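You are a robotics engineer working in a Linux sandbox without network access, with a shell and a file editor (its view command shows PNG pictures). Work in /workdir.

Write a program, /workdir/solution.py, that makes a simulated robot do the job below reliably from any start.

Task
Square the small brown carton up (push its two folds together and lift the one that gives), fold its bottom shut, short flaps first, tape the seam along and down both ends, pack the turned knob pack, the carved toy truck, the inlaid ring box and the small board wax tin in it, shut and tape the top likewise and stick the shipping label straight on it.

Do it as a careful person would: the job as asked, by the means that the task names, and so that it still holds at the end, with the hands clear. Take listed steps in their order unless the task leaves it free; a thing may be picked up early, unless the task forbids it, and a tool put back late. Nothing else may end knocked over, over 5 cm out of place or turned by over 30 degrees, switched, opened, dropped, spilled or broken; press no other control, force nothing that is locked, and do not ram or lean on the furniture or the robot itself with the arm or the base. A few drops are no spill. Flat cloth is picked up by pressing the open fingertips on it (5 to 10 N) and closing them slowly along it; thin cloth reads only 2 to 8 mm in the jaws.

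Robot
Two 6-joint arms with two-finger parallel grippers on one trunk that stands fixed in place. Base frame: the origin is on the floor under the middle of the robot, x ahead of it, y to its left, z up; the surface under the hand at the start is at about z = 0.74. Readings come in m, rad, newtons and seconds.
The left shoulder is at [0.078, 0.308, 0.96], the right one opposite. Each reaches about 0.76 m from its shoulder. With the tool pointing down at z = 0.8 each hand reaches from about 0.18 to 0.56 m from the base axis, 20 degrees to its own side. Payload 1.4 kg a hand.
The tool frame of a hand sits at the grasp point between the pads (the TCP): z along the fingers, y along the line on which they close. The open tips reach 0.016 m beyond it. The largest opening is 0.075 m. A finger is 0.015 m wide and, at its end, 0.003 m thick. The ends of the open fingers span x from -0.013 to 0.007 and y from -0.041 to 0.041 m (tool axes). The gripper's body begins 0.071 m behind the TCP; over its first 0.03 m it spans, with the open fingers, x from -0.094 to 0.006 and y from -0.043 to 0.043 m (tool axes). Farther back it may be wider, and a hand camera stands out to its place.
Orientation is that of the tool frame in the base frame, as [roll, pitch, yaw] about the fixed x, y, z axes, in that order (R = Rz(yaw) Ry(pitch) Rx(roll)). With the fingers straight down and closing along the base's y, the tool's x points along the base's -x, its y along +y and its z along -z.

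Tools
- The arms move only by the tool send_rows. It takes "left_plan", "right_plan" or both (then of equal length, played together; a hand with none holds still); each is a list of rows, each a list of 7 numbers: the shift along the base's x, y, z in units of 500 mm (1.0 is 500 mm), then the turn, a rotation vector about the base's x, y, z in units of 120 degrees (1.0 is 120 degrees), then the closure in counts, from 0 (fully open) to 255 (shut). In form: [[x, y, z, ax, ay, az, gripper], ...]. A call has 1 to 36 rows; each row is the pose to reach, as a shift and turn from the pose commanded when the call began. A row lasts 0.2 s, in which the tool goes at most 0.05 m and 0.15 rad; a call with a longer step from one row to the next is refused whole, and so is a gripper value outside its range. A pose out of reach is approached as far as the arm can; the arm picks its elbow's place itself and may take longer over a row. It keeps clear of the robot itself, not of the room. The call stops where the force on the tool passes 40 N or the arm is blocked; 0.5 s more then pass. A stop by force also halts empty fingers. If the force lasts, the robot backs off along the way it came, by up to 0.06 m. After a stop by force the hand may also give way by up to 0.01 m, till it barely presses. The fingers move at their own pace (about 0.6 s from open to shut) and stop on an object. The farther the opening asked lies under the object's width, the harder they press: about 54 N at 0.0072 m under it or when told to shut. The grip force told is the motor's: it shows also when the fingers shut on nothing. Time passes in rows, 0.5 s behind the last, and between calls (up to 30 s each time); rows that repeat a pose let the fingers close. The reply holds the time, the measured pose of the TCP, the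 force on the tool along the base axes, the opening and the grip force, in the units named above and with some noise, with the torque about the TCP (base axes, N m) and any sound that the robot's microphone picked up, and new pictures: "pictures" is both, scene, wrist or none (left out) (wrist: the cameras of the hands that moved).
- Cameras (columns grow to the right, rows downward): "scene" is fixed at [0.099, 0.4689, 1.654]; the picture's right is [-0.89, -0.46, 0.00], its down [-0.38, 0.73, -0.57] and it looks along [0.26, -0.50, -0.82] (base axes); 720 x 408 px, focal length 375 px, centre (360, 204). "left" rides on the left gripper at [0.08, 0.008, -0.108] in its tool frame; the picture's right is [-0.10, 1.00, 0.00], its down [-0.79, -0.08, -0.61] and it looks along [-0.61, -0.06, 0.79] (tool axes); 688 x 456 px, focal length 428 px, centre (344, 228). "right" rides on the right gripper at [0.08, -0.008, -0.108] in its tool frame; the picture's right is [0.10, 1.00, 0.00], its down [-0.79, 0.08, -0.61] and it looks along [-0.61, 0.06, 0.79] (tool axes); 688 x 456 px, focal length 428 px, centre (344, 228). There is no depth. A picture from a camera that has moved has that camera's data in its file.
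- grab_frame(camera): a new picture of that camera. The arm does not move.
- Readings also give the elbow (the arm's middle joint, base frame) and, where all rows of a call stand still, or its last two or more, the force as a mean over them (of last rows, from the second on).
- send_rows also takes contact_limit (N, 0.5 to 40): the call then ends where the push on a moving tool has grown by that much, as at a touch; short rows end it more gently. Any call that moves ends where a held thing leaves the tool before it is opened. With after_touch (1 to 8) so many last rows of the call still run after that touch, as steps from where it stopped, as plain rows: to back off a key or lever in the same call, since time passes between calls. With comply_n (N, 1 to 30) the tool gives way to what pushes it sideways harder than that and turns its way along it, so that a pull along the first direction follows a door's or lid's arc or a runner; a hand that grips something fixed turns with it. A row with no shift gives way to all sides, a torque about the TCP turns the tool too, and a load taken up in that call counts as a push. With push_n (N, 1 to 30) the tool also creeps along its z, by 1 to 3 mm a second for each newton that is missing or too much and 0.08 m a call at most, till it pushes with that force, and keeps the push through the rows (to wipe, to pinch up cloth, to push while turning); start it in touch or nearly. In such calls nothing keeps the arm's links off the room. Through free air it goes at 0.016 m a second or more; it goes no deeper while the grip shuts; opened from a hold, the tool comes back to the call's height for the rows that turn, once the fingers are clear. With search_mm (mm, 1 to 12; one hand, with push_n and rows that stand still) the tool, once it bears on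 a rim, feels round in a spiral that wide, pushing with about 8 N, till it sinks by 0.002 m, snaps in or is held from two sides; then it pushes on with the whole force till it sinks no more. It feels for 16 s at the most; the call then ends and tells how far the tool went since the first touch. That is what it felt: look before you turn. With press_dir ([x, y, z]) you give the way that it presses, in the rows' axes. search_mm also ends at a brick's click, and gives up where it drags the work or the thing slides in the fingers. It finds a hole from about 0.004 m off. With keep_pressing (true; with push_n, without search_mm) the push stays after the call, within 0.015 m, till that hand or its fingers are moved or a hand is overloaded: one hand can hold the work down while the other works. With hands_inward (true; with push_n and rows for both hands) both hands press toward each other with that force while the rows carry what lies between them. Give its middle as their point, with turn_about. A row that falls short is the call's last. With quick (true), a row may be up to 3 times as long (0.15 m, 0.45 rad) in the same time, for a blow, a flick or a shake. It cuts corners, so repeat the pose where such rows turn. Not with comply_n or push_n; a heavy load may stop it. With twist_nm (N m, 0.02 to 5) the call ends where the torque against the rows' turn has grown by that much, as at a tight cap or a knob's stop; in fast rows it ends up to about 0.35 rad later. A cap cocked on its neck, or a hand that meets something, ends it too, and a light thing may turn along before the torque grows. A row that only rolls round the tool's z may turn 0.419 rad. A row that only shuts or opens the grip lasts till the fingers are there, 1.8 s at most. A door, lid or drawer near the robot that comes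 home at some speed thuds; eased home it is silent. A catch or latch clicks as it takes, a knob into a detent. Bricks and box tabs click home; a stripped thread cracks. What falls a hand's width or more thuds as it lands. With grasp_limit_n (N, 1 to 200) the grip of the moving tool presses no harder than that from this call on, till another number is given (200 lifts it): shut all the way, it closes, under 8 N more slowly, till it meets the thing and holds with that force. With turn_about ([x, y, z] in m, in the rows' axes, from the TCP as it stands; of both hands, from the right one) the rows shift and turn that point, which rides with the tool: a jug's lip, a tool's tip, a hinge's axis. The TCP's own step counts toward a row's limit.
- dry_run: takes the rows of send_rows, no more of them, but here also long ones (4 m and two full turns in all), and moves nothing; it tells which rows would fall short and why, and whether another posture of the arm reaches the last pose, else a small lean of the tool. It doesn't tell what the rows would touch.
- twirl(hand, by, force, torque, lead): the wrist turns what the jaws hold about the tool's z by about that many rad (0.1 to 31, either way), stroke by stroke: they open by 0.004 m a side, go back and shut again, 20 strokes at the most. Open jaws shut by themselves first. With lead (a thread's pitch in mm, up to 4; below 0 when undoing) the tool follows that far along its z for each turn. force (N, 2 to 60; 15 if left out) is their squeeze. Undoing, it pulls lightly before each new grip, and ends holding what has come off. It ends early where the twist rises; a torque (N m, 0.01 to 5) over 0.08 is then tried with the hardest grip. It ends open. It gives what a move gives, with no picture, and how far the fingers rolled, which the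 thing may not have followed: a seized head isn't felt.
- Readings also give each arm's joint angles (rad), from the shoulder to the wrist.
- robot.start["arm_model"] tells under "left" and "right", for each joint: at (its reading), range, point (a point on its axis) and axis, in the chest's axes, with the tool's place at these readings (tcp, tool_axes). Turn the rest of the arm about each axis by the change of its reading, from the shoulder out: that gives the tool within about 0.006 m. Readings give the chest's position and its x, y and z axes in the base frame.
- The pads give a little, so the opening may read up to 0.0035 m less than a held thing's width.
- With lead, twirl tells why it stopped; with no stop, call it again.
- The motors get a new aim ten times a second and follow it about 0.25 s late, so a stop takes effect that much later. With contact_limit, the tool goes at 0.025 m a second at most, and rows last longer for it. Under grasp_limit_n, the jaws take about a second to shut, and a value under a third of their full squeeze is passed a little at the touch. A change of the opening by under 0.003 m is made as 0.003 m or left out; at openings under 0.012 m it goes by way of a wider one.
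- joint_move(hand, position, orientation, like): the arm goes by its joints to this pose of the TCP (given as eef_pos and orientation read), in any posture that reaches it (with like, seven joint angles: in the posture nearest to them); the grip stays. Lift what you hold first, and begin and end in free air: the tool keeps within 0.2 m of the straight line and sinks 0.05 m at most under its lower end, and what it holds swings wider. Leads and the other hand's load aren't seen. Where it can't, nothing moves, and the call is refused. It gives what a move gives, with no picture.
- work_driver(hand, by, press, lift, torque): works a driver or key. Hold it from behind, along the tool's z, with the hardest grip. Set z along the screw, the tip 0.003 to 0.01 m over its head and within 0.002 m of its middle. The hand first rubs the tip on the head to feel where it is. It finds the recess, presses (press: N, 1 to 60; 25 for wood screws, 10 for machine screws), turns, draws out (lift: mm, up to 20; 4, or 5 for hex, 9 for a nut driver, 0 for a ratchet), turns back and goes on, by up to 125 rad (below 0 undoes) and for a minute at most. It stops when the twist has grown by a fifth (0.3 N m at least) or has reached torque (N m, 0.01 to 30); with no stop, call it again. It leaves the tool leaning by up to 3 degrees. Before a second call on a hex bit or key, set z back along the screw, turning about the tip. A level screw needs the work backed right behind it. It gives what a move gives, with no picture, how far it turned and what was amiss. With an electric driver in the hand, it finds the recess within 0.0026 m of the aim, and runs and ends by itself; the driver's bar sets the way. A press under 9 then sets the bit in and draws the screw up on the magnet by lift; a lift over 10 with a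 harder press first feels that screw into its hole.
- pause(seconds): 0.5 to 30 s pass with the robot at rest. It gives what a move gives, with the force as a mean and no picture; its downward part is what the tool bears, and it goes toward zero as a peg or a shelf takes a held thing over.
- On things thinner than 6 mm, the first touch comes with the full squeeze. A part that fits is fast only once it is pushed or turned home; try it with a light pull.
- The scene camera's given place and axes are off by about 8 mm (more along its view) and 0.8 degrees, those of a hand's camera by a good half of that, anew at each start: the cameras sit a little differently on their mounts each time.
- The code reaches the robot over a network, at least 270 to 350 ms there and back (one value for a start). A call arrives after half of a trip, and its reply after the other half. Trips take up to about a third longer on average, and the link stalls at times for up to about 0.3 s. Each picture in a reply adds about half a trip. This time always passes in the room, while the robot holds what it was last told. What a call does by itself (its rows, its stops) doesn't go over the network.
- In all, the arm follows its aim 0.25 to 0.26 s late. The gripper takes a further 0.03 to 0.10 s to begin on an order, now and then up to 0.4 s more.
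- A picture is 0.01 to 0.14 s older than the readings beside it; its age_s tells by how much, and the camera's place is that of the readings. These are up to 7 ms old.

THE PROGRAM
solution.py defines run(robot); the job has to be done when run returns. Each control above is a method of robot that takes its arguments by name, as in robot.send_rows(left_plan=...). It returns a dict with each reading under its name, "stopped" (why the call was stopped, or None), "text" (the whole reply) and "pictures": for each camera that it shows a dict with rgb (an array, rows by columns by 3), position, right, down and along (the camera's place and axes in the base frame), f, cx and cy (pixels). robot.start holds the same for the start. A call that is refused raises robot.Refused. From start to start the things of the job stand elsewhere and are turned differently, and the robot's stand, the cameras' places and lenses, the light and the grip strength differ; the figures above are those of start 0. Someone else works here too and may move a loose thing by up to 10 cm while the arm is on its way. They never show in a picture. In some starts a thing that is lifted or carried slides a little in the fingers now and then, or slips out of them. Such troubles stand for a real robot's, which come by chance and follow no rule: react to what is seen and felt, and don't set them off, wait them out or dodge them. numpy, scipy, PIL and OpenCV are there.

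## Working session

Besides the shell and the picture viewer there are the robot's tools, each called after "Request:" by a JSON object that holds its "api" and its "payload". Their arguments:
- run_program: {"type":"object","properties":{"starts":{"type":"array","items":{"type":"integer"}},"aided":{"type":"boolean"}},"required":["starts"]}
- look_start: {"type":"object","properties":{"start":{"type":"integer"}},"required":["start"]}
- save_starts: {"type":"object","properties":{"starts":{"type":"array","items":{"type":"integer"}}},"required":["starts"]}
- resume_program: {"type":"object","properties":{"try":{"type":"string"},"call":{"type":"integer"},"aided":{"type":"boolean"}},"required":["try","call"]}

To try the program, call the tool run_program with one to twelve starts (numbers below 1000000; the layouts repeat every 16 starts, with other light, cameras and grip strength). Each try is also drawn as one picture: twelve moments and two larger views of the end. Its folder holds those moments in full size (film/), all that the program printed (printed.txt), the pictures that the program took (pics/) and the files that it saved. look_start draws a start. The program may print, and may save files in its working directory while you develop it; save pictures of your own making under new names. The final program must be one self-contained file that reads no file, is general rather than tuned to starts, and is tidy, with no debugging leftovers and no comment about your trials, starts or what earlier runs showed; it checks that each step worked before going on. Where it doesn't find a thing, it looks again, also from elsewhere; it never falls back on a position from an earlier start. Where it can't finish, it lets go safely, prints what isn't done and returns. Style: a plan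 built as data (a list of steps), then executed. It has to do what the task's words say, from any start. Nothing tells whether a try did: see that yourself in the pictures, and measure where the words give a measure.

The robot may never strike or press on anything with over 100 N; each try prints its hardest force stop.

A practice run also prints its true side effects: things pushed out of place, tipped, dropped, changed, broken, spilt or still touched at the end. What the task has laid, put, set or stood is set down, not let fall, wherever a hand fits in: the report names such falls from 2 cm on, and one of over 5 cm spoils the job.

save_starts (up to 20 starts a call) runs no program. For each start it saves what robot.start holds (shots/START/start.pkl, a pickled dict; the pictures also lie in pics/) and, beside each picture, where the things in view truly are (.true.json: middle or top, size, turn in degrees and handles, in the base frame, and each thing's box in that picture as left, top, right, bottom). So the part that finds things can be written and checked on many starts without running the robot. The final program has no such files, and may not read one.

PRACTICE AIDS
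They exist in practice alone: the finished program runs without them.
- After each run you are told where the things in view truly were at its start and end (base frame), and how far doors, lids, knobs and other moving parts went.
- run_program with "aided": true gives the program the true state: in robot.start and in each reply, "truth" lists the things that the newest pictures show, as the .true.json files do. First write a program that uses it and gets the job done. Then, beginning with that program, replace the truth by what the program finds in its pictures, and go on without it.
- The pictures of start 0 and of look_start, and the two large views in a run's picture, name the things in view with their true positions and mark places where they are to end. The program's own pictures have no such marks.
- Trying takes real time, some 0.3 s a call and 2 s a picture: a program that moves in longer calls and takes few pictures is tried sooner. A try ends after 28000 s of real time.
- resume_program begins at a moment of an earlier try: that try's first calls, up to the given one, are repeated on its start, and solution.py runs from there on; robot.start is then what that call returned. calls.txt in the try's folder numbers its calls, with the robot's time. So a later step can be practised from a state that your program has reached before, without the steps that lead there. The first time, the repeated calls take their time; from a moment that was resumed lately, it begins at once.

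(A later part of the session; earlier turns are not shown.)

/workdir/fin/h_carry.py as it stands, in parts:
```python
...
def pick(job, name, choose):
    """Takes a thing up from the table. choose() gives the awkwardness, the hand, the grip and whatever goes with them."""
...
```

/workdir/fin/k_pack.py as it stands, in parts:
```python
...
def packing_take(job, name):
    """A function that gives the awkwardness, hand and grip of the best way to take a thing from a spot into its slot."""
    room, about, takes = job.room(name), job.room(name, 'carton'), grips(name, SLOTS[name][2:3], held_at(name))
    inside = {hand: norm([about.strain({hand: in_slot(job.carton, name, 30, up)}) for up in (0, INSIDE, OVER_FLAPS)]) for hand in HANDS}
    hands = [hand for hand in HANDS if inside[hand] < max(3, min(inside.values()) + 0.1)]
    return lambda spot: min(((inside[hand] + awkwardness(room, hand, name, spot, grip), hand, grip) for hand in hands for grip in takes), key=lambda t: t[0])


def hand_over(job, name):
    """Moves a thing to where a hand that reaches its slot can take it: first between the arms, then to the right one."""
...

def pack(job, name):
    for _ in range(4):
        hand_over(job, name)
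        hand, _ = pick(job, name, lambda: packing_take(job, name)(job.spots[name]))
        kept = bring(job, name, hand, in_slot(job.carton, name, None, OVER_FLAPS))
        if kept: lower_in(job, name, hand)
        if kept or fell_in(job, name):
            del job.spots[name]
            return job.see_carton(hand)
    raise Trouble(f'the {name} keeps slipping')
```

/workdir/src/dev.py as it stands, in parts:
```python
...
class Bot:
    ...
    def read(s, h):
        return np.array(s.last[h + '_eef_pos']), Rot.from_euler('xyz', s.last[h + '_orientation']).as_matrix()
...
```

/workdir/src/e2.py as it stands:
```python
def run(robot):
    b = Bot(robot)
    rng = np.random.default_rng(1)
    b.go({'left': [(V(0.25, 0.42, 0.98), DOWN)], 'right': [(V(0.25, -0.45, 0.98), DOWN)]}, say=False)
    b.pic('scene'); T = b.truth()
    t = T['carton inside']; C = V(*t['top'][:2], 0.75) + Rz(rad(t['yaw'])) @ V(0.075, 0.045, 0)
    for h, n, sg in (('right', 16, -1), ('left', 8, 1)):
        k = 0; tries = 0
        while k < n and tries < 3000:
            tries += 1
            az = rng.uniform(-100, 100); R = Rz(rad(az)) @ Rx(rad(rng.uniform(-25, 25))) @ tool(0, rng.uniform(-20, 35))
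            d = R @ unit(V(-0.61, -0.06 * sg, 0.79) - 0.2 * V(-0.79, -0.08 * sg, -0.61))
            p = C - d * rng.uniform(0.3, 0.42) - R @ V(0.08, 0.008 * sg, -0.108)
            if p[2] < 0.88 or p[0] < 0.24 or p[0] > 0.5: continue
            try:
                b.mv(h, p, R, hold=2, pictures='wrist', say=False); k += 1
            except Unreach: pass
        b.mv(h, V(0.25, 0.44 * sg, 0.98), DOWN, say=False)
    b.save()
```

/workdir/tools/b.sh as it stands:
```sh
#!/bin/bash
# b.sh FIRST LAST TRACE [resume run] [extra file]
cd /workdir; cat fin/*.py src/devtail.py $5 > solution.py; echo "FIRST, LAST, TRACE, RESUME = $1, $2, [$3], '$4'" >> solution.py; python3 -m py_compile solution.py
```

```bash
cd /workdir && cat fin/b_bot.py && sed -n 1,203p fin/a_kin.py
```

```text
# ---------------------------------------------------------------- moving

class Way:
    """A waypoint: the tool point pt at p, the tool turned to R, the fingers gap mm open, exerting the force F at pt.

    None keeps what is. With joints, the way there is straight in joint angles rather than in space.
    """

    def __init__(self, p=None, R=None, gap=None, F=ZERO, pt=TIP, joints=False):
        self.p, self.R, self.gap, self.F, self.pt, self.joints = p, R, gap, V(*F), pt, joints

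    def but(self, **changes):
        other = copy.copy(self); vars(other).update(changes)
        return other

    def back(self, mm, up=0):
        """The same, drawn back along the tool and raised, without force."""
        return self.but(p=self.p + (UP * up - self.R[:, 2] * mm) / 1000, F=ZERO)

    def solve(self, hand): return ik(hand, self.p - self.R @ self.pt, self.R)


def joint_way(hand, q, gap=None): return Way(*fk(hand, q), gap, pt=ZERO, joints=True)


class Arm:
    """One arm: where it is meant to be, and the aim that puts it there in spite of soft joints and friction."""

    def __init__(self, hand, reply):
        self.hand = hand
        self.offset = np.zeros(6)       # true joint angles less the readings
        self.take(reply); self.reset(); self.release()
        self.opening = 75 if self.gap > 70 else 0

    def take(self, reply):
        self.read = V(*reply[self.hand + '_eef_pos']), Rotation.from_euler('xyz', reply[self.hand + '_orientation']).as_matrix()
        self.q_read = ik(self.hand, *self.read)[0]
        self.gap = reply[self.hand + '_finger_gap'] * 1000

    def reset(self):
        self.sent, self.q = self.read, self.q_read + self.offset
        self.slip, self.trim, self.push = np.zeros((3, 6))

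    def release(self):
        self.load = None                # where a held weight acts, in the tool frame, and that weight
        self.held = np.zeros((0, 3))    # points on a held thing, in the tool frame

    def holds(self): return self.load is not None and self.gap > 10

    def pose(self, pt=TIP):
        p, R = fk(self.hand, self.q_read + self.offset)
        return p + R @ pt, R

    def goal(self, pt=TIP):
        p, R = fk(self.hand, self.q)
        return Way(p + R @ pt, R, pt=pt)

    def give(self, q, pt, F): return jacobian(self.hand, q, pt).T @ F / STIFF

    def exerts(self, pt=TIP):
        """The force that the hand exerts at pt, from how far the joints trail their aim."""
        q = self.q_read + self.offset
        trail = ik(self.hand, *self.sent)[0] - self.q_read - self.slip * DRAG
        if self.load: trail -= self.give(q, self.load[0], UP * self.load[1])
        return np.linalg.lstsq(jacobian(self.hand, q, pt).T / (STIFF * DRAG)[:, None], trail / DRAG, rcond=None)[0]

    def solve(self, p, R, pt):
        q = ik(self.hand, p - R @ pt, R)[0]
        if norm(fk(self.hand, q)[0] + R @ pt - p) > 1e-4 or (q - self.offset < Q_LOW).any() or (q - self.offset > Q_HIGH).any():
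            raise Trouble(f'the {self.hand} arm cannot reach {np.round(p, 3)}')
        return q

    def ends(self, way):
        now = self.goal(way.pt)
        return now.p, now.R, now.p if way.p is None else way.p, now.R if way.R is None else way.R

    def count(self, way, step, turn):
        p0, R0, p1, R1 = self.ends(way)
        joints = abs(self.solve(p1, R1, way.pt) - self.q).max()
        return math.ceil(max(norm(p1 - p0) * 1000 / step, norm(logR(R1 @ R0.T)) / turn, joints / turn, 1) - 1e-6)

    def rows(self, way, n):
        p0, R0, p1, R1 = self.ends(way); turn = logR(R1 @ R0.T)
        q0, q1 = self.q, self.solve(p1, R1, way.pt)
        push0, push1 = self.push, self.give(q1, way.pt, way.F)
        if way.gap is not None: self.opening = way.gap
        rows = []
        for k in np.arange(1, n + 1) / n:
            q = q0 + (q1 - q0) * k if way.joints else self.solve(p0 + (p1 - p0) * k, rotv(turn * k) @ R0, way.pt)
            self.slip = np.clip(self.slip + (q - self.q) / 0.003, -1, 1)
            self.trim = self.trim * np.exp(-abs(q - self.q) / 0.015)
            self.q, self.push = q, push0 + (push1 - push0) * k
            aim = q - self.offset + self.slip * DRAG + self.push + self.trim
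            if self.load: aim += self.give(q, self.load[0], UP * self.load[1])
            rows.append((*fk(self.hand, np.clip(aim, Q_LOW + 0.003, Q_HIGH - 0.003)), counts(self.opening)))
        return rows


def clearance(hand, q, points, boxes, other=None):
    """How far an arm stays from the table and the boxes; the robot's own parts count with a 15 mm bonus."""
    p, R = fk(hand, q); X, r = balls(hand, q); P = p + points @ R.T
    own = min(leeway(hand, X, r), apart(X, r, *other) if other else 1)
    return min(own + 0.015, P[:, 2].min() - TABLE, distance(P, boxes).min(), arm_room(hand, q, boxes).min())


class Bot:
    """Both arms, and the calls that move them."""

    def __init__(self, robot):
        self.robot, self.reply = robot, robot.start
        self.arms = {hand: Arm(hand, robot.start) for hand in HANDS}
        self.left, self.right = self.arms.values()
        self.rng, self.heard = np.random.default_rng(0), ''
        self.near, self.sides = 0.35, (-0.6, 0.3)       # the table's near edge (x), and its right and left edges (y)

    def call(self, name, **args):
        self.reply = getattr(self.robot, name)(**args)
        if 'left_eef_pos' in self.reply:
            for arm in self.arms.values(): arm.take(self.reply)
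        self.heard += ''.join(line for line in self.reply.get('text', '').splitlines() if line.startswith('heard'))
        return self.reply

    def move(self, ways, step=30, turn=0.12, hold=0, **options):
        """Plays each hand's waypoints together, in rows of step mm. False where the robot stopped them."""
        ways = {self.arms[h]: w if isinstance(w, list) else [w] for h, w in ways.items()}
        rows, before = {a: [] for a in ways}, {a: dict(vars(a)) for a in ways}
        try:
            for k in range(max(map(len, ways.values()))):
                now = {a: w[k] for a, w in ways.items() if k < len(w)}
                n = max(a.count(w, step, turn) for a, w in now.items())
                for a in ways: rows[a] += a.rows(now[a], n) if a in now else rows[a][-1:] * n
        except Trouble:
            for a in ways: vars(a).update(before[a])
            raise
        short = [{a: (*a.sent, 0) for a in ways}]
        for row in zip(*rows.values()):
            pairs = {a: (p0, R0, p - p0, logR(R @ R0.T), grip) for (a, (p0, R0, _)), (p, R, grip) in zip(short[-1].items(), row)}
            n = math.ceil(max(max(norm(d) / 0.048, norm(t) / 0.145, 0.001) for _, _, d, t, _ in pairs.values()))
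            short += [{a: (p + d * j / n, rotv(t * j / n) @ R, grip) for a, (p, R, d, t, grip) in pairs.items()} for j in range(1, n + 1)]
        short = short[1:] + short[-1:] * hold
        for k in range(0, len(short), 36):
            part = short[k:k + 36]
            plans = {a.hand + '_plan': [[*map(float, (p - a.sent[0]) / 0.5), *map(float, logR(R @ a.sent[1].T) / rad(120)), grip]
                                        for p, R, grip in (row[a] for row in part)] for a in ways}
            self.call('send_rows', **plans, **options)
            if self.reply['stopped'] or 'out of reach' in self.reply['text']:
                for a in self.arms.values() if self.reply['stopped'] else ways: a.reset()
                for a in ways:
                    if f'({a.hand} hand): the held thing left' in (self.reply['stopped'] or ''): a.release()
                return False
            for a in ways: a.sent = part[-1][a][:2]
        return True

    def play(self, ways, **options):
        """Like move, where the work cannot go on after a stop."""
        if not self.move(ways, **options) and self.reply['stopped']: raise Trouble(self.reply['stopped'].split(';')[0])

    def settle(self, *hands, within=1.5, tries=2):
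        """Takes out what is left between goal and readings, in free air."""
        for _ in range(tries):
            off = [a for a in map(self.arms.get, hands) if norm(a.pose()[0] - a.goal().p) > within / 1000]
            if not off: return
            for a in off:
                miss = a.q - a.q_read - a.offset
                miss *= abs(miss) > 0.002
                slip = np.where(miss == 0, a.slip, np.sign(miss))
                a.trim, a.slip = a.trim + miss * (0.5 + 0.5 * (slip * a.slip > 0.5)), slip
            self.move({a.hand: Way() for a in off}, hold=1)

    def route(self, hand, goal, gap, boxes, wanted):
        """Joint postures that lead a hand to the posture goal, clear of the boxes and of the other arm.

        What the hand holds stays over the table.
        """
        arm = self.arms[hand]; other = balls(OTHER[hand], self.arms[OTHER[hand]].q)
        points = np.vstack([hand_points(gap / 1000), hand_points(arm.gap / 1000)[:len(FINGER)], arm.held])
        ends = [(fk(hand, q), clearance(hand, q, points, boxes, other)) for q in (arm.q, goal)]

        def free(q):
            p = fk(hand, q)[0]
            need = min([wanted] + [c - 0.004 + 0.15 * norm(p - p0) for (p0, _), c in ends])
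            over_table = not arm.load or p[0] > min(self.near + 0.06, *(p0[0] - 0.01 for (p0, _), _ in ends))
            return over_table and clearance(hand, q, points, boxes, other) > need

        def open_between(a, b): return all(map(free, np.linspace(a, b, int(abs(b - a).max() / 0.045) + 3)[1:-1]))

        def shortened(path):
            k = next(k for k in range(len(path) - 1, 0, -1) if k == 1 or open_between(path[0], path[k]))
            return [path[k]] + (shortened(path[k:]) if k + 1 < len(path) else [])

        def guesses(k):
            """Postures about k from the ends of the way, or that far above it."""
            (p, R), _ = ends[self.rng.integers(2)]
            q, margin = ik(hand, p + (UP - R[:, 2] * self.rng.uniform() + self.rng.normal(size=3) * 0.5) * k, rotv(self.rng.normal(size=3) * k * 2) @ R)
            yield arm.q + (goal - arm.q) * np.clip(self.rng.uniform(-0.3, 1.3), 0, 1) + V(0, -2.2, self.rng.uniform(-1, 1), 0, 0, 0) * k
            if margin > 0.08: yield from (q, q + (goal - arm.q) * self.rng.uniform(-0.6, 0.6) * (self.rng.random(6) < 0.5))

        if open_between(arm.q, goal): return [goal]
        trees = [[arm.q]], [[goal]]     # the free paths from each end
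        for spread in np.linspace(0.02, 0.3, 300):
            for q in guesses(spread * self.rng.uniform(0.3, 1.5)):
                if (q < Q_LOW + 0.08).any() or (q > Q_HIGH - 0.08).any() or not free(q): continue
                reached = []
                for paths in trees:
                    nearest = sorted(paths, key=lambda path: norm((path[-1] - q) * V(1, 1, 1, 0.6, 0.6, 0.4)))[:2]
                    path = next((path for path in nearest if open_between(path[-1], q)), None)
                    if path: paths.append(path + [q]); reached.append(path)
                if len(reached) == 2: return shortened(reached[0] + [q] + reached[1][::-1])
        raise Trouble(f'the {hand} hand finds no free way')

    def travel(self, hand, way, boxes, turn=0.13):
        """Takes a hand through free air to a waypoint."""
        arm = self.arms[hand]; gap = arm.opening if way.gap is None else way.gap
        for wanted in (0.025, 0.045, 0.06):
            path = self.route(hand, arm.solve(way.p, way.R, way.pt), gap, boxes, wanted)
            if self.move({hand: [joint_way(hand, q, gap) for q in path]}, step=45, turn=turn, hold=1): return
            if self.reply['stopped']: break
        raise Trouble(f'the {hand} hand was stopped on its way')
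"""Squares up a flat carton, shuts and tapes its bottom, packs it, shuts and tapes its top and labels it.

The work is listed in PLAN at the end of the file. Lengths are metres in the base frame. Places on a
thing are millimetres in that thing's Frame, and angles that are written out are degrees.
"""
import copy
import itertools
import math

import cv2
import numpy as np
from numpy.linalg import norm
from scipy.optimize import least_squares
from scipy.spatial.transform import Rotation

rad, deg = math.radians, math.degrees


class Trouble(Exception):
    """A step cannot go on."""


# ---------------------------------------------------------------- geometry

def V(*a): return np.array(a, float)
def unit(v): return np.asarray(v, float) / norm(v)
def rotv(v): return cv2.Rodrigues(np.asarray(v, float))[0]
def logR(R): return Rotation.from_matrix(R).as_rotvec()
def sin(a): return math.sin(rad(a))
def cos(a): return math.cos(rad(a))
def heading(v): return deg(math.atan2(v[1], v[0]))
def wrap(a, period=360): return (a + period / 2) % period - period / 2
def Rx(a): c, s = cos(a), sin(a); return np.array([[1, 0, 0], [0, c, -s], [0, s, c]])
def Ry(a): c, s = cos(a), sin(a); return np.array([[c, 0, s], [0, 1, 0], [-s, 0, c]])
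def Rz(a): c, s = cos(a), sin(a); return np.array([[c, -s, 0], [s, c, 0], [0, 0, 1]])


TABLE = 0.74
ZERO, UP, LEVEL = V(0, 0, 0), V(0, 0, 1), np.eye(3)
DOWN = np.diag(V(-1, 1, -1))
SIGNS = np.array(list(itertools.product((-1, 1), repeat=3)), float)
BALL = np.array([unit(v) for v in itertools.product((-1, 0, 1), repeat=3) if any(v)])


class Frame:
    """A place and a turn. Called with millimetres along its axes, it gives that point in the base frame."""

    def __init__(self, origin, R): self.origin, self.R = V(*origin), R
    def __call__(self, x=0, y=0, z=0): return self.origin + self.R @ V(x, y, z) / 1000
    def along(self, x=0, y=0, z=0): return self.R @ V(x, y, z)
    def local(self, p): return (p - self.origin) @ self.R * 1000
    def box(self, middle, size, turn=LEVEL): return self(*middle), self.R @ turn, V(*size) / 2000
    def spot(self): return V(*self.origin[:2], heading(self.R[:, 0]))


def on_table(x, y, yaw=0): return Frame((x, y, TABLE), Rz(yaw))
def shifted(spot, x=0, y=0, turn=0): return V(*on_table(*spot)(x, y)[:2], spot[2] + turn)


def corners(boxes):
    """The eight corners of each box. A box is its middle, its axes and its half sizes."""
    return np.array([c + (SIGNS * h) @ A.T for c, A, h in boxes])


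def outside(X, half):
    """The signed distance of points from a box about the origin."""
    d = np.abs(X) - half
    return np.sqrt((np.maximum(d, 0) ** 2).sum(-1)) + np.minimum(d.max(-1), 0)


def distance(X, boxes):
    """How far each point stays from the nearest of the boxes."""
    if not boxes: return np.ones(len(X))
    c, A, h = map(np.array, zip(*boxes))
    return outside((X - c[:, None]) @ A, h[:, None]).min(0)


def skin(boxes, gap=0.025):
    """Points along the edges of boxes."""
    return np.vstack([np.linspace(C[i], C[j], int(norm(C[i] - C[j]) / gap) + 2) for C in corners(boxes) for i, j in EDGES])


EDGES = [(i, j) for i in range(8) for j in range(i) if bin(i ^ j).count('1') == 1]

# ---------------------------------------------------------------- the arms

HANDS = ('left', 'right')
SIDE = {'left': 1, 'right': -1}
OTHER = {'left': 'right', 'right': 'left'}
Q_LOW = V(-2.583, -1.536, 0.035, -1.536, 0.035, -2.059)
Q_HIGH = V(3.019, 2.059, 3.054, 1.536, 3.107, 2.059)
UPPER, FORE, FORE_UP, WRIST = 0.264, math.hypot(0.245, 0.06), math.atan2(0.06, 0.245), 0.074
WRIST_TO_TCP = V(0.044, 0, 0.1663)
TIP = V(-0.002, 0, 0.016)                       # the end of the shut fingers, in the tool frame
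STIFF = V(65, 65, 65, 12, 10, 10)               # N m per rad by which a joint trails its aim
DRAG = V(4.5, 10, 8.5, 7.5, 6, 7) / 1000        # rad by which friction holds a joint back
SHELF = (V(-0.1, 0, 0.8335), LEVEL, V(0.265, 0.42, 0.0115))
MAST = (V(-0.3, 0, 0.8), LEVEL, V(0.268, 0.074, 0.45))
HULL = np.array([(x, side * y, z, r) for x, y, z, r in (      # the hand as the robot sees it when it keeps clear of itself
    (-40, 0, -115, 25), (-112, 0, -128, 17), (-78, 47, -45, 13), (-8, 49, -37, 12), (-47, 71, -100, 10), (88, 0, -109, 16),
    (44, 0, -133, 9), (-49, 27, -5, 9), (3, 29, 13, 8)) for side in {1, -1 if y else 1}]) / 1000


def shoulder(hand): return V(0.06, 0.3 * SIDE[hand], 0.96)


def tool(az=0, tilt=0, roll=0):
    """The tool leaning by tilt from straight down so that it points towards az, then rolled."""
    return Rz(az) @ Ry(-tilt) @ DOWN @ Rz(roll)


def chain(hand, q):
    """The tool's place and turn, and a point on each joint's axis with that axis."""
    s, base = SIDE[hand], shoulder(hand)
    Z = Rz(-s * deg(q[0])); start = base + Z[:, 0] * 0.02
    elbow = start + Z @ V(math.sin(q[1]), 0, math.cos(q[1])) * UPPER
    a = q[1] + q[2] - math.pi / 2
    wrist = elbow + Z @ V(math.cos(a - FORE_UP), 0, -math.sin(a - FORE_UP)) * FORE
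    A = Z @ Ry(deg(a + q[3]) - 90); B = A @ Rx(s * (deg(q[4]) - 90)); R = B @ Rz(s * deg(q[5])) @ DOWN
    ball = wrist - A[:, 2] * WRIST
    return (ball + R @ WRIST_TO_TCP, R, np.array([base, start, elbow, wrist, ball, ball]),
            np.array([V(0, 0, -s), Z[:, 1], Z[:, 1], Z[:, 1], s * A[:, 0], s * B[:, 2]]))


def fk(hand, q): return chain(hand, q)[:2]


def jacobian(hand, q, pt=ZERO):
    """How the tool point pt moves with each joint."""
    p, R, points, axes = chain(hand, q)
    return np.cross(axes, p + R @ pt - points).T


def ik(hand, p, R):
    """Joint angles, and the margin in rad to the nearest limit (negative: out of reach)."""
    s = SIDE[hand]; w = p - R @ WRIST_TO_TCP - shoulder(hand)
    yaw = math.atan2(w[1], w[0]); M = Rz(-deg(yaw)) @ R @ DOWN
    swing = -math.asin(max(-1, min(1, M[1, 2]))); pitch = math.atan2(M[0, 2], M[2, 2])
    x = math.hypot(w[0], w[1]) - 0.02 + WRIST * math.sin(pitch); z = w[2] + WRIST * math.cos(pitch)
    d = math.hypot(x, z)
    bend = math.acos(max(-1, min(1, (d * d - UPPER ** 2 - FORE ** 2) / (2 * UPPER * FORE))))
    lift = math.atan2(x, z) - math.atan2(FORE * math.sin(bend), UPPER + FORE * math.cos(bend))
    q = V(-s * yaw, lift, bend + FORE_UP, pitch - lift - bend - FORE_UP + math.pi, s * swing + math.pi / 2,
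          s * math.atan2(M[1, 0], M[1, 1]))
    return q, min((q - Q_LOW).min(), (Q_HIGH - q).min(), (UPPER + FORE - d - 0.01) * 6)


def links(hand, q):
    """The arm without its hand as balls: their middles and radii. The last is the motor that juts out of the wrist."""
    _, _, P, axes = chain(hand, q)
    middles = [P[2], 0.55 * P[2] + 0.45 * P[3], 0.22 * P[2] + 0.78 * P[3], P[3], P[4], P[4] + SIDE[hand] * axes[4] * 0.07]
    return np.array(middles), V(0.04, 0.05, 0.04, 0.045, 0.036, 0.038)


def balls(hand, q):
    """Arm and hand as the balls that the robot keeps clear of itself."""
    (p, R), (X, r) = fk(hand, q), links(hand, q)
    return np.vstack([X[:5], p + HULL[:, :3] @ R.T]), np.r_[r[:5], HULL[:, 3]]


def arm_room(hand, q, boxes):
    """How far each of an arm's links stays from the boxes."""
    X, r = links(hand, q)
    return distance(X, boxes) - r


def leeway(hand, X, r):
    """How far an arm's balls stay from the robot's own body, beyond the gap that the robot keeps."""
    post = outside(X - shoulder(hand) + UP * 0.08, UP * 0.08) - 0.057
    return (np.minimum(distance(X, [SHELF, MAST]), post) - r).min() - 0.011


def apart(X, r, Y, s):
    """How far two arms' balls stay from each other, beyond the gap that the robot keeps."""
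    return (norm(X[:, None] - Y, axis=2) - r[:, None] - s).min() - 0.016


def finger_points(gap, side):
    """Points on the skin of one finger, in the tool frame."""
    P = []
    for back in (0, 10, 20, 32, 44, 56, 70, 87):
        flare = min(3 + 0.18 * min(back, 20) + 0.65 * max(back - 20, 0), 30)
        for x in np.linspace(-max(9, 8 + back * 0.98), 6, 2 + back // 20):
            P += [(x, side * (gap * 500 + y), 16 - back) for y in (0, flare)]
    return np.array(P) / 1000


PALM = np.array([(x, y, z) for z in (-71, -101) for x in np.linspace(-94, 6, 6) for y in (-43, -22, 0, 22, 43)]
                + [(-44 + 31 * cos(a), 31 * sin(a), z) for z in (-120, -145, -170) for a in range(0, 360, 45)]
                + [(x, 0, -128 + x / 8) for x in (0, 20, 40, 60)]
                + [(80 + x, y, -108 + z) for x in (-18, 18) for y in (-22, 22) for z in (-22, 8)]) / 1000
FINGER, FINGER_SIDE = np.vstack([finger_points(0, -1), finger_points(0, 1)]), np.repeat((-1, 1), len(finger_points(0, 1)))


def hand_points(gap):
    """Points on the skin of a hand, in the tool frame."""
    return np.vstack([FINGER + np.outer(FINGER_SIDE, V(0, gap / 2, 0)), PALM])


def counts(gap):
    """The closure that gives this opening, in mm."""
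    return int(round(np.interp(gap, (0, 16.6, 27, 40, 45.6, 51, 61, 75), (255, 200, 160, 120, 100, 80, 50, 0))))
```

```bash
cd /workdir && cat fin/d_see.py fin/e_find.py
```

```text
# ---------------------------------------------------------------- seeing

HUES = {    # range of hue in degrees, and range of colour strength
    'card': (50, 74, 0.2, 0.6), 'tan': (50, 88, 0.17, 0.62), 'brown': (18, 48, 0.24, 1.2), 'red': (-14, 18, 0.4, 3),
    'green': (120, 178, 0.18, 3), 'blue': (200, 265, 0.25, 3)}


def whiteness(rgb):
    """The colour of the table in a picture: that of its bluest part."""
    pixels = rgb[::3, ::3].reshape(-1, 3).astype(float)
    bright = pixels[(pixels[:, 2] >= np.percentile(pixels[:, 2], 85)) & (pixels.max(1) < 250)]
    white = np.median(bright if len(bright) else pixels, 0) + 2
    return white / white.max()


def grown(mask, pixels): return cv2.dilate(mask.astype('uint8'), np.ones((2 * pixels + 1,) * 2, 'uint8')) > 0


class View:
    """A picture, with the place of its camera and the arms as they were read."""

    def __init__(self, camera, picture, arms):
        self.camera, self.rgb, self.f = camera, picture['rgb'], picture['f']
        self.centre = V(picture['cx'] - 0.5, picture['cy'] - 0.5)
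        u, _, vt = np.linalg.svd(np.array([picture['right'], picture['down'], picture['along']]).T)
        self.told = self.p, self.R = V(*picture['position']), u @ vt
        self.arms = {hand: (arm.q_read, arm.gap / 1000) for hand, arm in arms.items()}

    def place(self, mount, offsets):
        """Corrects the camera's place by the error of its mount and by the arms' joint offsets."""
        p, R = self.told; R = R @ rotv(mount[3:]); p = p + R @ mount[:3]
        self.offsets = offsets
        if self.camera in HANDS:
            q = self.arms[self.camera][0]
            (p0, R0), (p1, R1) = fk(self.camera, q), fk(self.camera, q + offsets[self.camera])
            p, R = p1 + R1 @ R0.T @ (p - p0), R1 @ R0.T @ R
        self.p, self.R = p, R

    def develop(self, white):
        """Works out brightness, hue and colour strength against the table's colour, and what the robot hides."""
        rgb = (cv2.GaussianBlur(self.rgb.astype('float32'), (0, 0), 0.7) + 2) / white.astype('float32')
        self.hidden = self.robot_mask()
        rgb /= np.percentile(rgb.max(2)[~self.hidden], 88)
        red, green, blue = np.moveaxis(rgb + 0.01, 2, 0)
        a, b = np.log(red / green), np.log(green / blue)
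        self.light, self.strength, self.hue = rgb.max(2), np.hypot(a, b), (np.degrees(np.arctan2(b, a)) + 60) % 360 - 60
        self.brown = np.clip((red - blue) / (red + green + blue + 0.05) / 0.16, 0, 1)

    def px(self, X):
        v = (np.asarray(X) - self.p) @ self.R
        return v[..., :2] / np.maximum(v[..., 2:], 0.01) * self.f + self.centre

    def ray(self, uv):
        uv = (np.asarray(uv, float) - self.centre) / self.f
        return np.concatenate([uv, np.ones_like(uv[..., :1])], -1) @ self.R.T

    def on_level(self, uv, z):
        d = self.ray(uv)
        return self.p + d * ((z - self.p[2]) / np.minimum(d[..., 2:], -0.01))

    def cover(self, *clouds):
        """The pixels within the outlines of clouds of points."""
        mask = np.zeros(self.rgb.shape[:2], 'uint8')
        for X in clouds:
            X = X[(X - self.p) @ self.R[:, 2] > 0.02]
            if len(X) > 2: cv2.fillConvexPoly(mask, cv2.convexHull(np.clip(self.px(X), -2e4, 2e4).astype('int32')), 1)
        return mask > 0

    def robot_mask(self):
        clouds, own = [skin([SHELF], 0.05), skin([(V(-0.06, 0, 1.3), LEVEL, V(0.04, 0.04, 0.45))], 0.05)], []
        for hand, (q, gap) in self.arms.items():
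            p, R, P, _ = chain(hand, q + self.offsets[hand])
            fingers = [p + finger_points(gap, side) @ R.T for side in (-1, 1)]
            if hand == self.camera:
                own = fingers
                continue
            motor = links(hand, q + self.offsets[hand])[0][-1]
            limbs = [(P[0] - UP * 0.11, P[1], 0.05), (P[1], P[2], 0.045), (P[2], P[3], 0.05), (P[3], P[4], 0.045), (P[4], motor, 0.04)]
            clouds += [np.vstack([c + BALL * r for c in np.linspace(a, b, 4)]) for a, b, r in limbs]
            clouds += [p + part @ R.T for part in (PALM[:84], PALM[84:88], PALM[88:])] + fingers
        mask = grown(self.cover(*clouds), 4) | grown(self.cover(*own), 12)
        mask[380:] |= bool(own)
        return mask

    def colour(self, name):
        low, high, weak, strong = HUES[name]
        return (self.hue > low) & (self.hue < high) & (self.strength > weak) & (self.strength < strong) & (self.light > 0.06)

    def sample(self, field, uv, outside=np.nan):
        uv = uv.astype('float32')
        return cv2.remap(field.astype('float32'), uv[..., 0], uv[..., 1], cv2.INTER_LINEAR, borderValue=outside)

    def card(self):
        """How brown each pixel is; unknown where the robot or a coloured thing is seen."""
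        other = (self.strength > 0.25) & (self.light > 0.15) & ((self.hue < 40) | (self.hue > 110) | (self.strength > 0.75))
        return np.where(self.hidden | other, np.nan, self.brown).astype('float32')


def ray_hits(origin, rays, boxes):
    """Whether each ray meets one of the boxes."""
    hit = np.zeros(len(rays), bool)
    for c, A, h in boxes:
        start, d = (origin - c) @ A, rays @ A + 1e-12
        a, b = (-h - start) / d, (h - start) / d
        enter = np.minimum(a, b).max(1)
        hit |= (enter < np.maximum(a, b).min(1)) & (enter > 0)
    return hit


def on_edges(C, marks):
    """The points that marks (box, corner, corner, share of the way) stand for among the corners C."""
    box, i, j = marks[:, :3].astype(int).T
    return C[box, i] * (1 - marks[:, 3:]) + C[box, j] * marks[:, 3:]


def outline(view, boxes, gap=0.008):
    """Marks on the boxes' common outline in a view, and the outward normals there."""
    C = corners(boxes)
    marks = np.array([(b, i, j, (k + 0.5) / n) for b in range(len(C)) for i, j in EDGES
                      for n in [int(norm(C[b, i] - C[b, j]) / gap)] for k in range(n)])
    X = on_edges(C, marks); uv = view.px(X)
    d = view.px(on_edges(C, marks + V(0, 0, 0, 0.01))) - uv
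    n = d[:, ::-1] * V(1, -1) / (norm(d, axis=1)[:, None] + 1e-9)
    a, b, far_a, far_b = (ray_hits(view.p, view.ray(uv + n * k), boxes) for k in (0.15, -0.15, 4, -4))
    good = (a != b) & (far_a == a) & (far_b == b) & ((X - view.p) @ view.R[:, 2] > 0.03)
    n[a] *= -1
    return marks[good], n[good]


def seek(view, field, uv, n, reach, width=3):
    """How far along n the field steps down from 1 to 0, whether it does, and whether it is known there."""
    k = np.arange(-reach - width, reach + width + 1); m = 2 * reach + 1
    profile = view.sample(field, uv[:, None] + n[:, None] * k[:, None])
    drop = sum(profile[:, width - j:width - j + m] - profile[:, width + j:width + j + m] for j in range(1, width + 1)) / width
    known = np.isfinite(drop[:, reach]); drop = np.nan_to_num(drop, nan=-1)
    i = np.argmax(drop - 0.3 * np.abs(k[width:-width]) / reach, 1).clip(1, m - 2)
    a, b, c = (drop[np.arange(len(uv)), i + j] for j in (-1, 0, 1))
    return i - reach + np.clip(0.5 * (c - a) / np.maximum(2 * b - a - c, 1e-3), -1, 1), (b > 0.45) & (np.minimum(a, c) > 0), known


def softened(misses):
    """Misses made smaller the larger they are, so that a few wild ones do not lead a fit."""
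    return np.sign(misses) * np.sqrt(np.log1p(np.square(misses)))


def fit_outline(views, build, x, spread, reaches, more=lambda x: [], field=View.card, likely=None):
    """Fits x so that the boxes build(x) lie on the outline of a field of the views, x staying within about spread
    of where it is likely.

    Gives x, and the share of the visible outline that then fits.
    """
    start, fields = x if likely is None else likely, [field(v) for v in views]
    for reach in reaches:
        boxes = build(x); C = corners(boxes); found = []; seen = fitting = 0
        for view, values in zip(views, fields):
            marks, n = outline(view, boxes)
            if not len(marks): continue
            uv = view.px(on_edges(C, marks))
            mm = view.f / norm(view.p - C.mean((0, 1))) / 1000
            d, good, known = seek(view, values, uv, n, max(3, int(reach * mm)))
            found.append((view, marks[good], n[good], (uv + n * d[:, None])[good]))
            seen += known.sum(); fitting += (good & (abs(d) < max(2, 3 * mm))).sum()

        def misses(x):
            C = corners(build(x))
            pixels = np.concatenate([((v.px(on_edges(C, m)) - uv) * n).sum(1) for v, m, n, uv in found] + [more(x)])
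            return np.r_[0.4 * softened(pixels / max(1, reach / 8)), (x - start) / spread]

        fit = least_squares(misses, x, max_nfev=6, x_scale=spread)
        x = fit.x
    build(x)
    return x, fitting / max(seen, 1)


GRID = np.stack(np.meshgrid(np.arange(0.05, 0.85, 0.004), np.arange(-0.8, 0.5, 0.004), [TABLE], indexing='ij'), -1)[:, :, 0]


def laid_on(view, field, X):
    """A field of a view at the points X; nan where those are not seen."""
    return np.where((X - view.p) @ view.R[:, 2] > 0.05, view.sample(np.where(view.hidden, np.nan, field), view.px(X)), np.nan)


def votes(views, field, X=GRID):
    """The mean of a field, less a half, over the views that see the points X."""
    laid = np.array([laid_on(v, field(v), X) for v in views])
    return (np.nansum(laid - 0.5, 0) / np.maximum(np.isfinite(laid).sum(0), 1)).astype('float32')


def best_match(values, pattern, yaws):
    """The score and the spot at which pattern(x, y), in mm, matches values on GRID best."""
    u, v = np.meshgrid(*[np.arange(-62, 63) * 4.0] * 2, indexing='ij'); best = (-np.inf,)
    for yaw in yaws:
        kernel = pattern(np.stack([u * cos(yaw) + v * sin(yaw), v * cos(yaw) - u * sin(yaw)], -1)).astype('float32')
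        score = cv2.filter2D(values, -1, kernel, borderType=cv2.BORDER_CONSTANT)
        best = max(best, (score.max(), score.argmax(), yaw))
    return best[0], V(*GRID.reshape(-1, 3)[best[1], :2], best[2])


def flat_carton(views):
    """The rough spot of the flat carton: the rectangle with the most card in it and the least about it."""
    def pattern(X): return 2 * (outside(X, V(185, 126)) < 0) - 1 * (outside(X, V(185, 126)) < 24)
    score, spot = best_match(votes(views, lambda v: v.colour('card') & (v.light > 0.4)), pattern, range(-150, 30, 3))
    return shifted(spot, -75) if score > 800 else None


def fingertips(views):
    """Where a hand camera sees its open fingers' ends: pairs of tool point and pixel."""
    view, found = views[0], []
    dark = np.median([v.light for v in views], 0); p, R = fk(view.camera, view.arms[view.camera][0] + view.offsets[view.camera])
    for side in (-1, 1):
        end = V(0.007, side * 0.0393, 0.016); x, y = view.px(p + R @ end).astype(int) - 45
        window = dark[y:y + 100, x:x + 90]
        labels = cv2.connectedComponents((window < 0.5 * np.median(window[:10]) + 0.06).astype('uint8'))[1]
        rows, columns = np.nonzero((labels == np.bincount(labels[-1], labels[-1] > 0).argmax()) & (labels > 0))
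        if len(rows) and rows.min() > 0: found.append((end, V(x + columns[rows < rows.min() + 4].mean(), y + rows.min() - 0.5)))
    return found


class Eyes:
    """The three cameras: the errors of their mounts, and the table's colour in each."""

    def __init__(self, bot):
        self.bot, self.white = bot, {}
        self.mounts = {camera: np.zeros(6) for camera in (*HANDS, 'scene')}

    def place(self, view):
        view.place(self.mounts[view.camera], {hand: arm.offset for hand, arm in self.bot.arms.items()})

    def refresh(self, view):
        self.place(view); view.develop(self.white.get(view.camera, whiteness(view.rgb)))
        return view

    def look(self, camera):
        return self.refresh(View(camera, self.bot.call('grab_frame', camera=camera)['pictures'][camera], self.bot.arms))

    def calibrate(self, views, spot, reaches, landmarks=()):
        """Finds joint offsets and camera mounts from views of the flat carton and of landmarks (spot and patches).

        Gives the carton, and the share of its outline that fits.
        """
        for camera in self.mounts:
            self.white[camera] = np.median([whiteness(v.rgb) for v in views if v.camera == camera], 0)
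        for view in views: self.refresh(view)
        own = {hand: [v for v in views if v.camera == hand] for hand in HANDS}
        tips = [(own[hand][0], *pair) for hand in HANDS for pair in fingertips(own[hand])]

        def build(x):
            for k, camera in enumerate(self.mounts): self.mounts[camera] = x[3 + 6 * k:9 + 6 * k]
            self.bot.left.offset, self.bot.right.offset = x[21:27], x[27:33]
            for view in views: self.place(view)
            return Carton(x[:3]).boxes()

        def more(x):
            poses = [fk(v.camera, v.arms[v.camera][0] + v.offsets[v.camera]) for v, _, _ in tips]
            misses = [np.repeat(v.px(p + R @ end) - uv, 8) / 2 for (v, end, uv), (p, R) in zip(tips, poses)]
            misses += [p.misses(at) / p.mm for at, (_, seen) in zip(x[33:].reshape(-1, 3), landmarks) for p in seen]
            return np.concatenate([[], *misses])

        mount, loose = V(3, 3, 5, 7, 7, 7) / 1000, V(0.03, 0.03, 4)
        spread = np.r_[loose, mount, mount, mount * 2.5, [0.02, 0.02, 0.02, 0.04, 0.04, 0.04] * 2, np.tile(loose, len(landmarks))]
        spots = np.ravel([at for at, _ in landmarks])
        x = np.r_[spot, *self.mounts.values(), self.bot.left.offset, self.bot.right.offset, spots]
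        x, share = fit_outline(views, build, x, spread, reaches, more, likely=np.r_[spot, np.zeros(30), spots])
        for view in views: self.refresh(view)
        for arm in self.bot.arms.values(): arm.q = arm.q_read + arm.offset
        return Carton(x[:3]), share

# ---------------------------------------------------------------- finding the things

LOOKS = {   # a thing's parts: their colour, and points on their skin in its frame
    'knob pack': [('blue', block(GOODS['knob pack'], (0, 0, 18)))],
    'ring box': [('brown', block(GOODS['ring box'], (0, 0, 19)))],
    'toy truck': [('tan', np.vstack([block((92, 28, 16), (0, 0, 15)), block((26, 28, 2), (0, 0, 37))]))],
    'wax tin': [('green', np.vstack([disc(23, 30), disc(26, 19), disc(26, 1)]))],
    'gun': [('red', disc(36, 54, *ROLL[:2])), ('red', block((124, 17, 35), ZERO) @ Rz(-4) + V(-84, -18, 28))]}
SYMMETRY = {'knob pack': 180, 'ring box': 90, 'toy truck': 180, 'wax tin': 1, 'gun': 360}
TIN_RIM = 0.013         # the grey rim that parts the tin's green top from its green side
COMPASS = np.array([(cos(a), sin(a)) for a in range(0, 360, 20)])


class Patch:
    """A patch of one colour in a view: how far it reaches in each direction, where its edge is not hidden."""

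    def __init__(self, view, contour, blind, cloud):
        self.view, self.cloud = view, cloud
        reach = contour @ COMPASS.T; ends = contour[reach.argmax(0)]
        self.reach, self.free = reach.max(0) + 0.5, ~blind[ends[:, 1], ends[:, 0]]
        self.at = view.on_level((contour.min(0) + contour.max(0)) / 2, TABLE + cloud[:, 2].mean() / 1000)
        self.mm = (self.at - view.p) @ view.R[:, 2] / view.f * 1000
        self.size = (self.reach[:9] + self.reach[9:]).max() * self.mm / norm(cloud[:, None] - cloud, axis=2).max()

    def misses(self, spot):
        """By how many mm the part's outline passes the patch's, were the thing at spot."""
        at = on_table(*spot)
        return ((self.view.px(at.origin + self.cloud @ at.R.T / 1000) @ COMPASS.T).max(0) - self.reach)[self.free] * self.mm


def patches(view, colour, cloud, covered):
    """The patches of a colour that are about as large as a part."""
    blind = view.hidden | view.cover(*covered)
    join = 3 + 2 * int(TIN_RIM * view.f / (view.p[2] - TABLE) / 2) * (colour == 'green')
    mask = cv2.morphologyEx((view.colour(colour) & ~blind).astype('uint8'), cv2.MORPH_OPEN, np.ones((2, 2), 'uint8'), anchor=(0, 0))
    mask = cv2.morphologyEx(np.roll(mask, (1, 1), (0, 1)), cv2.MORPH_CLOSE, np.ones((join, join), 'uint8'))
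    blind[[0, -1]] = blind[:, [0, -1]] = True; blind = grown(blind, 2)
    contours = [c[:, 0] for c in cv2.findContours(mask, cv2.RETR_EXTERNAL, cv2.CHAIN_APPROX_SIMPLE)[0] if cv2.contourArea(c) > 25]
    found = [Patch(view, c, blind, cloud) for c in contours]
    return [p for p in found if 0.45 < p.size < 1.35 and p.free.sum() > 6 and 0.13 < p.at[0] < 0.85 and -0.75 < p.at[1] < 0.5]


def locate(name, views, covering, near=None):
    """The spot of a thing in the views (or None) and its patches. The boxes covering hide what looks like it."""
    covered = [c + (SIGNS * (h + 0.004)) @ A.T for c, A, h in covering]
    parts = [[p for v in views for p in patches(v, colour, cloud, covered)] for colour, cloud in LOOKS[name]]
    seeds = [p for p in parts[0] if near is None or norm(p.at[:2] - near[:2]) < 0.2]
    best, offset = (9, None, []), LOOKS[name][0][1].mean(0) * V(1, 1, 0) / 1000
    while seeds:
        seed = max(seeds, key=lambda s: sum(p.free.sum() for p in seeds if norm(p.at - s.at) < 0.025))
        seeds = [p for p in seeds if norm(p.at - seed.at) > 0.025]
        own = [p for p in parts[0] if norm(p.at - seed.at) < 0.04] + [p for k in parts[1:] for p in k if 0.09 < norm(p.at - seed.at) < 0.17]

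        def misses(spot, scale): return softened(np.concatenate([p.misses(spot) for p in own]) / scale)

        middle = np.median([p.at for p in own if p.cloud is seed.cloud], 0)
        spot = min((V(*(middle - Rz(yaw) @ offset)[:2], yaw) for yaw in range(-180, 180, 10)), key=lambda s: norm(misses(s, 6)))
        for scale in (4, 1.5): spot = least_squares(misses, spot, args=(scale,), x_scale=V(0.001, 0.001, 1), max_nfev=12).x
        fitting = {p: (abs(p.misses(spot)) < 4 + p.mm).sum() for p in own}
        own = [p for p in own if fitting[p] > 0.6 * p.free.sum()]
        score = sum(map(fitting.get, own))
        if score > best[0] and len({id(p.cloud) for p in own}) == len(parts): best = score, spot, own
    return best[1:]


def paper(view): return np.where(view.hidden, np.nan, np.clip((view.light - 0.45) / 0.35, 0, 1)).astype('float32')


def fit_label(views, spot, reaches):
    return fit_outline(views, lambda x: shape('feeder', x)[1:], spot, V(0.01, 0.01, 4), reaches, field=paper)


def feeder(views):
    """The spot of the label on its feeder: a white rectangle with a dark margin on three sides."""
    def pattern(X):
        label, top = outside(X, V(*LABEL[:2]) / 2) < 0, outside(X - V(0, 38), V(60, 47)) < 0
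        return (label & (X[..., 1] > -15)) * 1.0 - (top & ~label)
    score, spot = best_match(votes(views, paper, GRID + UP * LABEL_HEIGHT / 1000), pattern, range(-180, 0, 4))
    return fit_label(views, spot, (8, 5, 3))[0] if score > 90 else None


def leaflet(views, covering):
    """The spot of the leaflet's foot: that of the leaning plane on which the views agree about its drawings."""
    y, s = np.meshgrid(np.arange(-0.35, 0.45, 0.005), np.arange(0.02, 0.24, 0.005))
    plane = np.stack([s * sin(LEAFLET_LEAN), y, s * cos(LEAFLET_LEAN)], -1)
    fields = [np.where(v.hidden | grown(v.cover(*corners(covering)), 4), np.nan, v.brown).astype('float32') for v in views]

    def agreement(x, yaw):
        X = V(x, -0.3, TABLE) + plane @ Rz(yaw).T
        laid = [np.where((X - v.p) @ v.R[:, 2] > 0.05, v.sample(f, v.px(X)), np.nan) for v, f in zip(views, fields)]
        marks = np.nan_to_num([cv2.blur(a, (3, 3)) - cv2.GaussianBlur(a, (11, 11), 4) for a in laid])
        return marks.sum(0) ** 2 - (marks ** 2).sum(0)

    x, yaw = max(itertools.product(np.arange(0.52, 0.9, 0.008), (-5, 0, 5)), key=lambda c: agreement(*c).sum())
    weight = np.sqrt(np.maximum(agreement(x, yaw).sum(0), 0))
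    return shifted(V(x, -0.3, yaw), 0, 1000 * y[0][np.convolve(weight, np.hanning(91) ** 0.3, 'same').argmax()])


def table_edges(views):
    """The x of the table's near edge, and the y of its right and left edges."""
    top, x, y = votes(views, lambda v: v.light > 0.42) - 0.05, GRID[:, 0, 0], GRID[0, :, 1]
    near = x[np.cumsum(top[x < 0.42][:, (y > -0.4) & (y < 0.2)].mean(1)).argmin()]
    across = np.cumsum(top[(x > near + 0.02) & (x < near + 0.3)].mean(0))
    return near, (y[across.argmin()], y[across.argmax()])


def fit_carton(views, carton):
    """The carton's state fitted to the views, and the share of its outline that fits."""
    def state(x): return carton.but(spot=x[:3], skew=x[3], upper=x[4:8], lower=x[8:])
    squared = carton.skew > 20
    flaps = [np.where((angles < 45) & free, 4, 0.01) for angles, free in ((carton.upper, squared), (carton.lower, squared and carton.lying))]
    spread = np.r_[0.02, 0.02, 5, 8 if squared and carton.lower.min() < 45 else 0.01, *flaps]
    x = np.r_[carton.spot, carton.skew, carton.upper, carton.lower]
    x, share = fit_outline(views, lambda x: state(x).boxes(), x, spread, (24, 14, 8, 5))
    return state(x), share


def sought_carton(views, carton):
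    """The carton at the spot, up to 0.13 m from its own, where its outline best parts card from other things."""
    shifts = np.array([(x, y, 0) for x, y in itertools.product(np.arange(-0.128, 0.13, 0.008), repeat=2)])
    fields, best = [v.card() for v in views], (-np.inf,)
    for turn in range(-45, 46, 5):
        boxes, score = carton.but(spot=carton.spot + V(0, 0, turn)).boxes(), np.zeros(len(shifts))
        for view, field in zip(views, fields):
            marks, n = outline(view, boxes, 0.02)
            if not len(marks): continue
            uv = view.px(on_edges(corners(boxes), marks) + shifts[:, None]); n = n * 0.008 * view.f / norm(view.p - carton.middle.origin)
            score += np.nansum(view.sample(field, uv - n) - view.sample(field, uv + n), 1)
        best = max(best, (score.max(), score.argmax(), turn))
    return carton.but(spot=carton.spot + V(*shifts[best[1], :2], best[2]))
```

```bash
cd /workdir && python3 - <<'E'
p='fin/k_pack.py'; s=open(p).read()
s=s.replace("""def pack(job, name):
    for _ in range(4):
        hand_over(job, name)
        hand, _ = pick(job, name, lambda: packing_take(job, name)(job.spots[name]))
""","""def pack(job, name):
    def choose():
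        hand_over(job, name)
        return packing_take(job, name)(job.spots[name])

    for _ in range(4):
        hand, _ = pick(job, name, choose)
""")
open(p,'w').write(s)
E
cat /tmp/e2.py; tools/b.sh 13 18 "" 085_start0 /tmp/e2.py
```

```text
FOLDS=True
```

Request:
{"api": "resume_program", "payload": {"try": "085_start0", "call": 519, "aided": true}}

```text
start 0: the program ran to its end; ended at 1744 s after 261 calls; force stops 0; side effects: none; picture: runs/091_start0/film.png
truly, at the start (base frame, m): small brown carton middle [0.506, -0.221, 0.742], turned -89.0 degrees; turned knob pack middle [0.447, 0.208, 0.758], turned -175.0 degrees; small brown carton inside top [0.461, -0.222, 0.818], turned -89.0 degrees; carved toy truck middle [0.492, 0.017, 0.759], turned 97.0 degrees; inlaid ring box middle [0.363, -0.055, 0.759], turned -13.0 degrees; small board wax tin middle [0.323, 0.085, 0.755], turned -37.0 degrees; shipping label middle [0.594, 0.043, 0.815], turned -102.0 degrees; small brown carton left bottom flap middle [0.42, -0.188, 0.748], turned to 0.0 degrees (shut 90.0, open 0.0); small brown carton front bottom flap middle [0.417, -0.223, 0.742], turned to 0.0 degrees (shut 90.0, open 0.0); small brown carton left wall middle [0.505, -0.186, 0.748], turned to 2.0 degrees (shut 90.0, open 0.0); small brown carton back bottom flap middle [0.42, -0.373, 0.751], turned to 0.0 degrees (shut 90.0, open 0.0); small brown carton back wall middle [0.509, -0.371, 0.751], turned to 178.0 degrees (shut 90.0, open 0.0); small brown carton left top flap middle [0.59, -0.184, 0.748], turned to 0.0 degrees (shut 90.0, open 0.0); small brown carton front top flap middle [0.595, -0.219, 0.742], turned to 0.0 degrees (shut 90.0, open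 0.0); small brown carton back top flap middle [0.598, -0.369, 0.751], turned to 0.0 degrees (shut 90.0, open 0.0); label feeder middle [0.619, 0.038, 0.777], turned -102.0 degrees
truly, at the end (base frame, m): small brown carton middle [0.515, 0.0, 0.792], turned -41.0 degrees; turned knob pack middle [0.477, -0.023, 0.764], turned -41.0 degrees; carved toy truck middle [0.446, -0.065, 0.764], turned -41.0 degrees; inlaid ring box middle [0.54, -0.066, 0.766], turned -133.0 degrees; small board wax tin middle [0.497, -0.119, 0.771], turned -131.0 degrees; shipping label middle [0.594, 0.043, 0.815], turned -102.0 degrees; small brown carton left top flap middle [0.41, -0.01, 0.841], turned to 87.2 degrees (shut 90.0, open 0.0); small brown carton back top flap middle [0.419, -0.113, 0.881], turned to 8.0 degrees (shut 90.0, open 0.0); small brown carton left wall middle [0.38, 0.015, 0.792], turned to 89.2 degrees (shut 90.0, open 0.0); small brown carton front top flap middle [0.497, -0.02, 0.87], turned to 46.1 degrees (shut 90.0, open 0.0); small brown carton back wall middle [0.415, -0.117, 0.793], turned to 90.8 degrees (shut 90.0, open 0.0); small brown carton right top flap middle [0.52, -0.107, 0.842], turned to 85.9 degrees (shut 90.0, open 0.0); small brown carton back bottom flap middle [0.44, -0.088, 0.742], turned to 89.9 degrees (shut 90.0, open 0.0); small brown carton right wall middle [0.549, -0.132, 0.792], turned to 89.2 degrees (shut 90.0, open 0.0); small brown carton right bottom flap middle [0.52, -0.107, 0.745], turned to 89.7 degrees (shut 90.0, open 0.0); label feeder middle [0.619, 0.038, 0.777], turned -102.0 degrees
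truly, parts that move: small brown carton left bottom flap turns from 90 (shut) to 0 (open) degrees: 0 at the start, 0 to 89.9 on the way, 89.7 at the end; small brown carton front bottom flap turns from 90 (shut) to 0 (open) degrees: 0 at the start, 0 to 90.3 on the way, 90 at the end; small brown carton left wall turns from 90 (shut) to 0 (open) degrees: 2 at the start, 2 to 89.9 on the way, 89.2 at the end; small brown carton back bottom flap turns from 90 (shut) to 0 (open) degrees: 0 at the start, 0 to 90.1 on the way, 89.9 at the end; small brown carton back wall turns from 90 (shut) to 0 (open) degrees: 178 at the start, 90.1 to 178 on the way, 90.8 at the end; small brown carton left top flap turns from 90 (shut) to 0 (open) degrees: 0 at the start, 0 to 142.6 on the way, 87.2 at the end; small brown carton front top flap turns from 90 (shut) to 0 (open) degrees: 0 at the start, -3.7 to 80.2 on the way, 46.1 at the end; small brown carton back top flap turns from 90 (shut) to 0 (open) degrees: 0 at the start, -1.6 to 20.6 on the way, 8 at the end
  knob #519 5.9 l0[445 213 -172][437 160 -150]
  ring #519 0.1 l0[337 180 -101][337 220 -101]
  wax  #536 0.2 l30[325 87 -156][417 120 -201]
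  knob #551 2.2 l30[445 213 -172][277 60 90]
  knob #574 5.3 l30[341 97 89][277 60 90]
  knob pack miss [0 1 4]
  see #613 [427 -86 -36] 0.88 n3 sk90 [2 5 1 3] err[1 7 2]1
13 knob pack #613 t0 cpu15 
  toy  #613 0.9 l20[557 200 98][297 60 60]
  toy truck miss [0 -1 3]
  see #653 [425 -88 -37] 0.88 n3 sk90 [4 1 -2 4] err[2 4 2]0
14 toy truck #653 t0 cpu4 
  ring box miss [2 1 5]
  see #674 [426 -87 -36] 0.86 n3 sk90 [3 0 0 5] err[1 6 2]1
15 ring box #674 t0 cpu1 
  wax tin miss [5 7 33]
  wax tin miss [7 10 33]
  wax tin miss [7 9 33]
  wax tin miss [1 2 13]
  see #712 [430 -96 -37] 0.94 n3 sk90 [2 2 -0 1] err[1 7 2]1
16 wax tin #712 t0 cpu2 
  ShortFolding 14 37 21 -3 -33 16 -7 -11 -111 12 | 0.2
  [45 61] [0.6 0.5] [-0 -8] 42 62;  [58 82] [0.8 0.6] [-3 -8] 54 81;  [70 94] [0.6 0.7] [-5 -9] 65 92;  [79 103] [0.7 0.9] [-7 -11] 73 102;  [89 110] [0.8 1.2] [-4 -10] 83 109;  [95 117] [1.1 1.4] [1 -7] 89 115;  [102 126] [1.2 1.2] [1 -8] 96 124;  [108 130] [1.5 1.3] [3 -8] 102 129;  [113 134] [2.0 1.5] [2 -5] 107 129;  [116 135] [2.3 1.7] [2 -4] 111 129;  [70 78] [0.0 -0.1] [6 -6] 64 79;  [90 103] [0.6 0.6] [1 -9] 85 101;  [113 122] [0.6 1.0] [-2 -7] 111 120;  [130 133] [0.9 1.8] [1 -4] 132 130;  [137 137] [1.1 2.6] [-3 -2] 138 130;  [141 137] [1.2 2.7] [-3 -2] 143 130;  [141 137] [1.3 2.7] [-3 -2] 142 130;  [141 137] [1.4 2.7] [-3 -2] 142 130;  see #749 [435 -100 -36] 0.76 n5 sk90 [2 84 -3 84] err[2 6 2]1
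17 short #749 t0 cpu3 
  LongFolding -0 52 35 17 -76 38 0 -45 | 0.0
  [79 50] [0.1 0.1] [-33 8] 11 66 88 88;  [91 81] [0.3 0.0] [-19 7] 9 80 89 89;  see #780 [469 -53 -40] 0.62 n5 sk90 [50 84 50 84] err[-1 7 2]1
18 long #780 t0 cpu2
```

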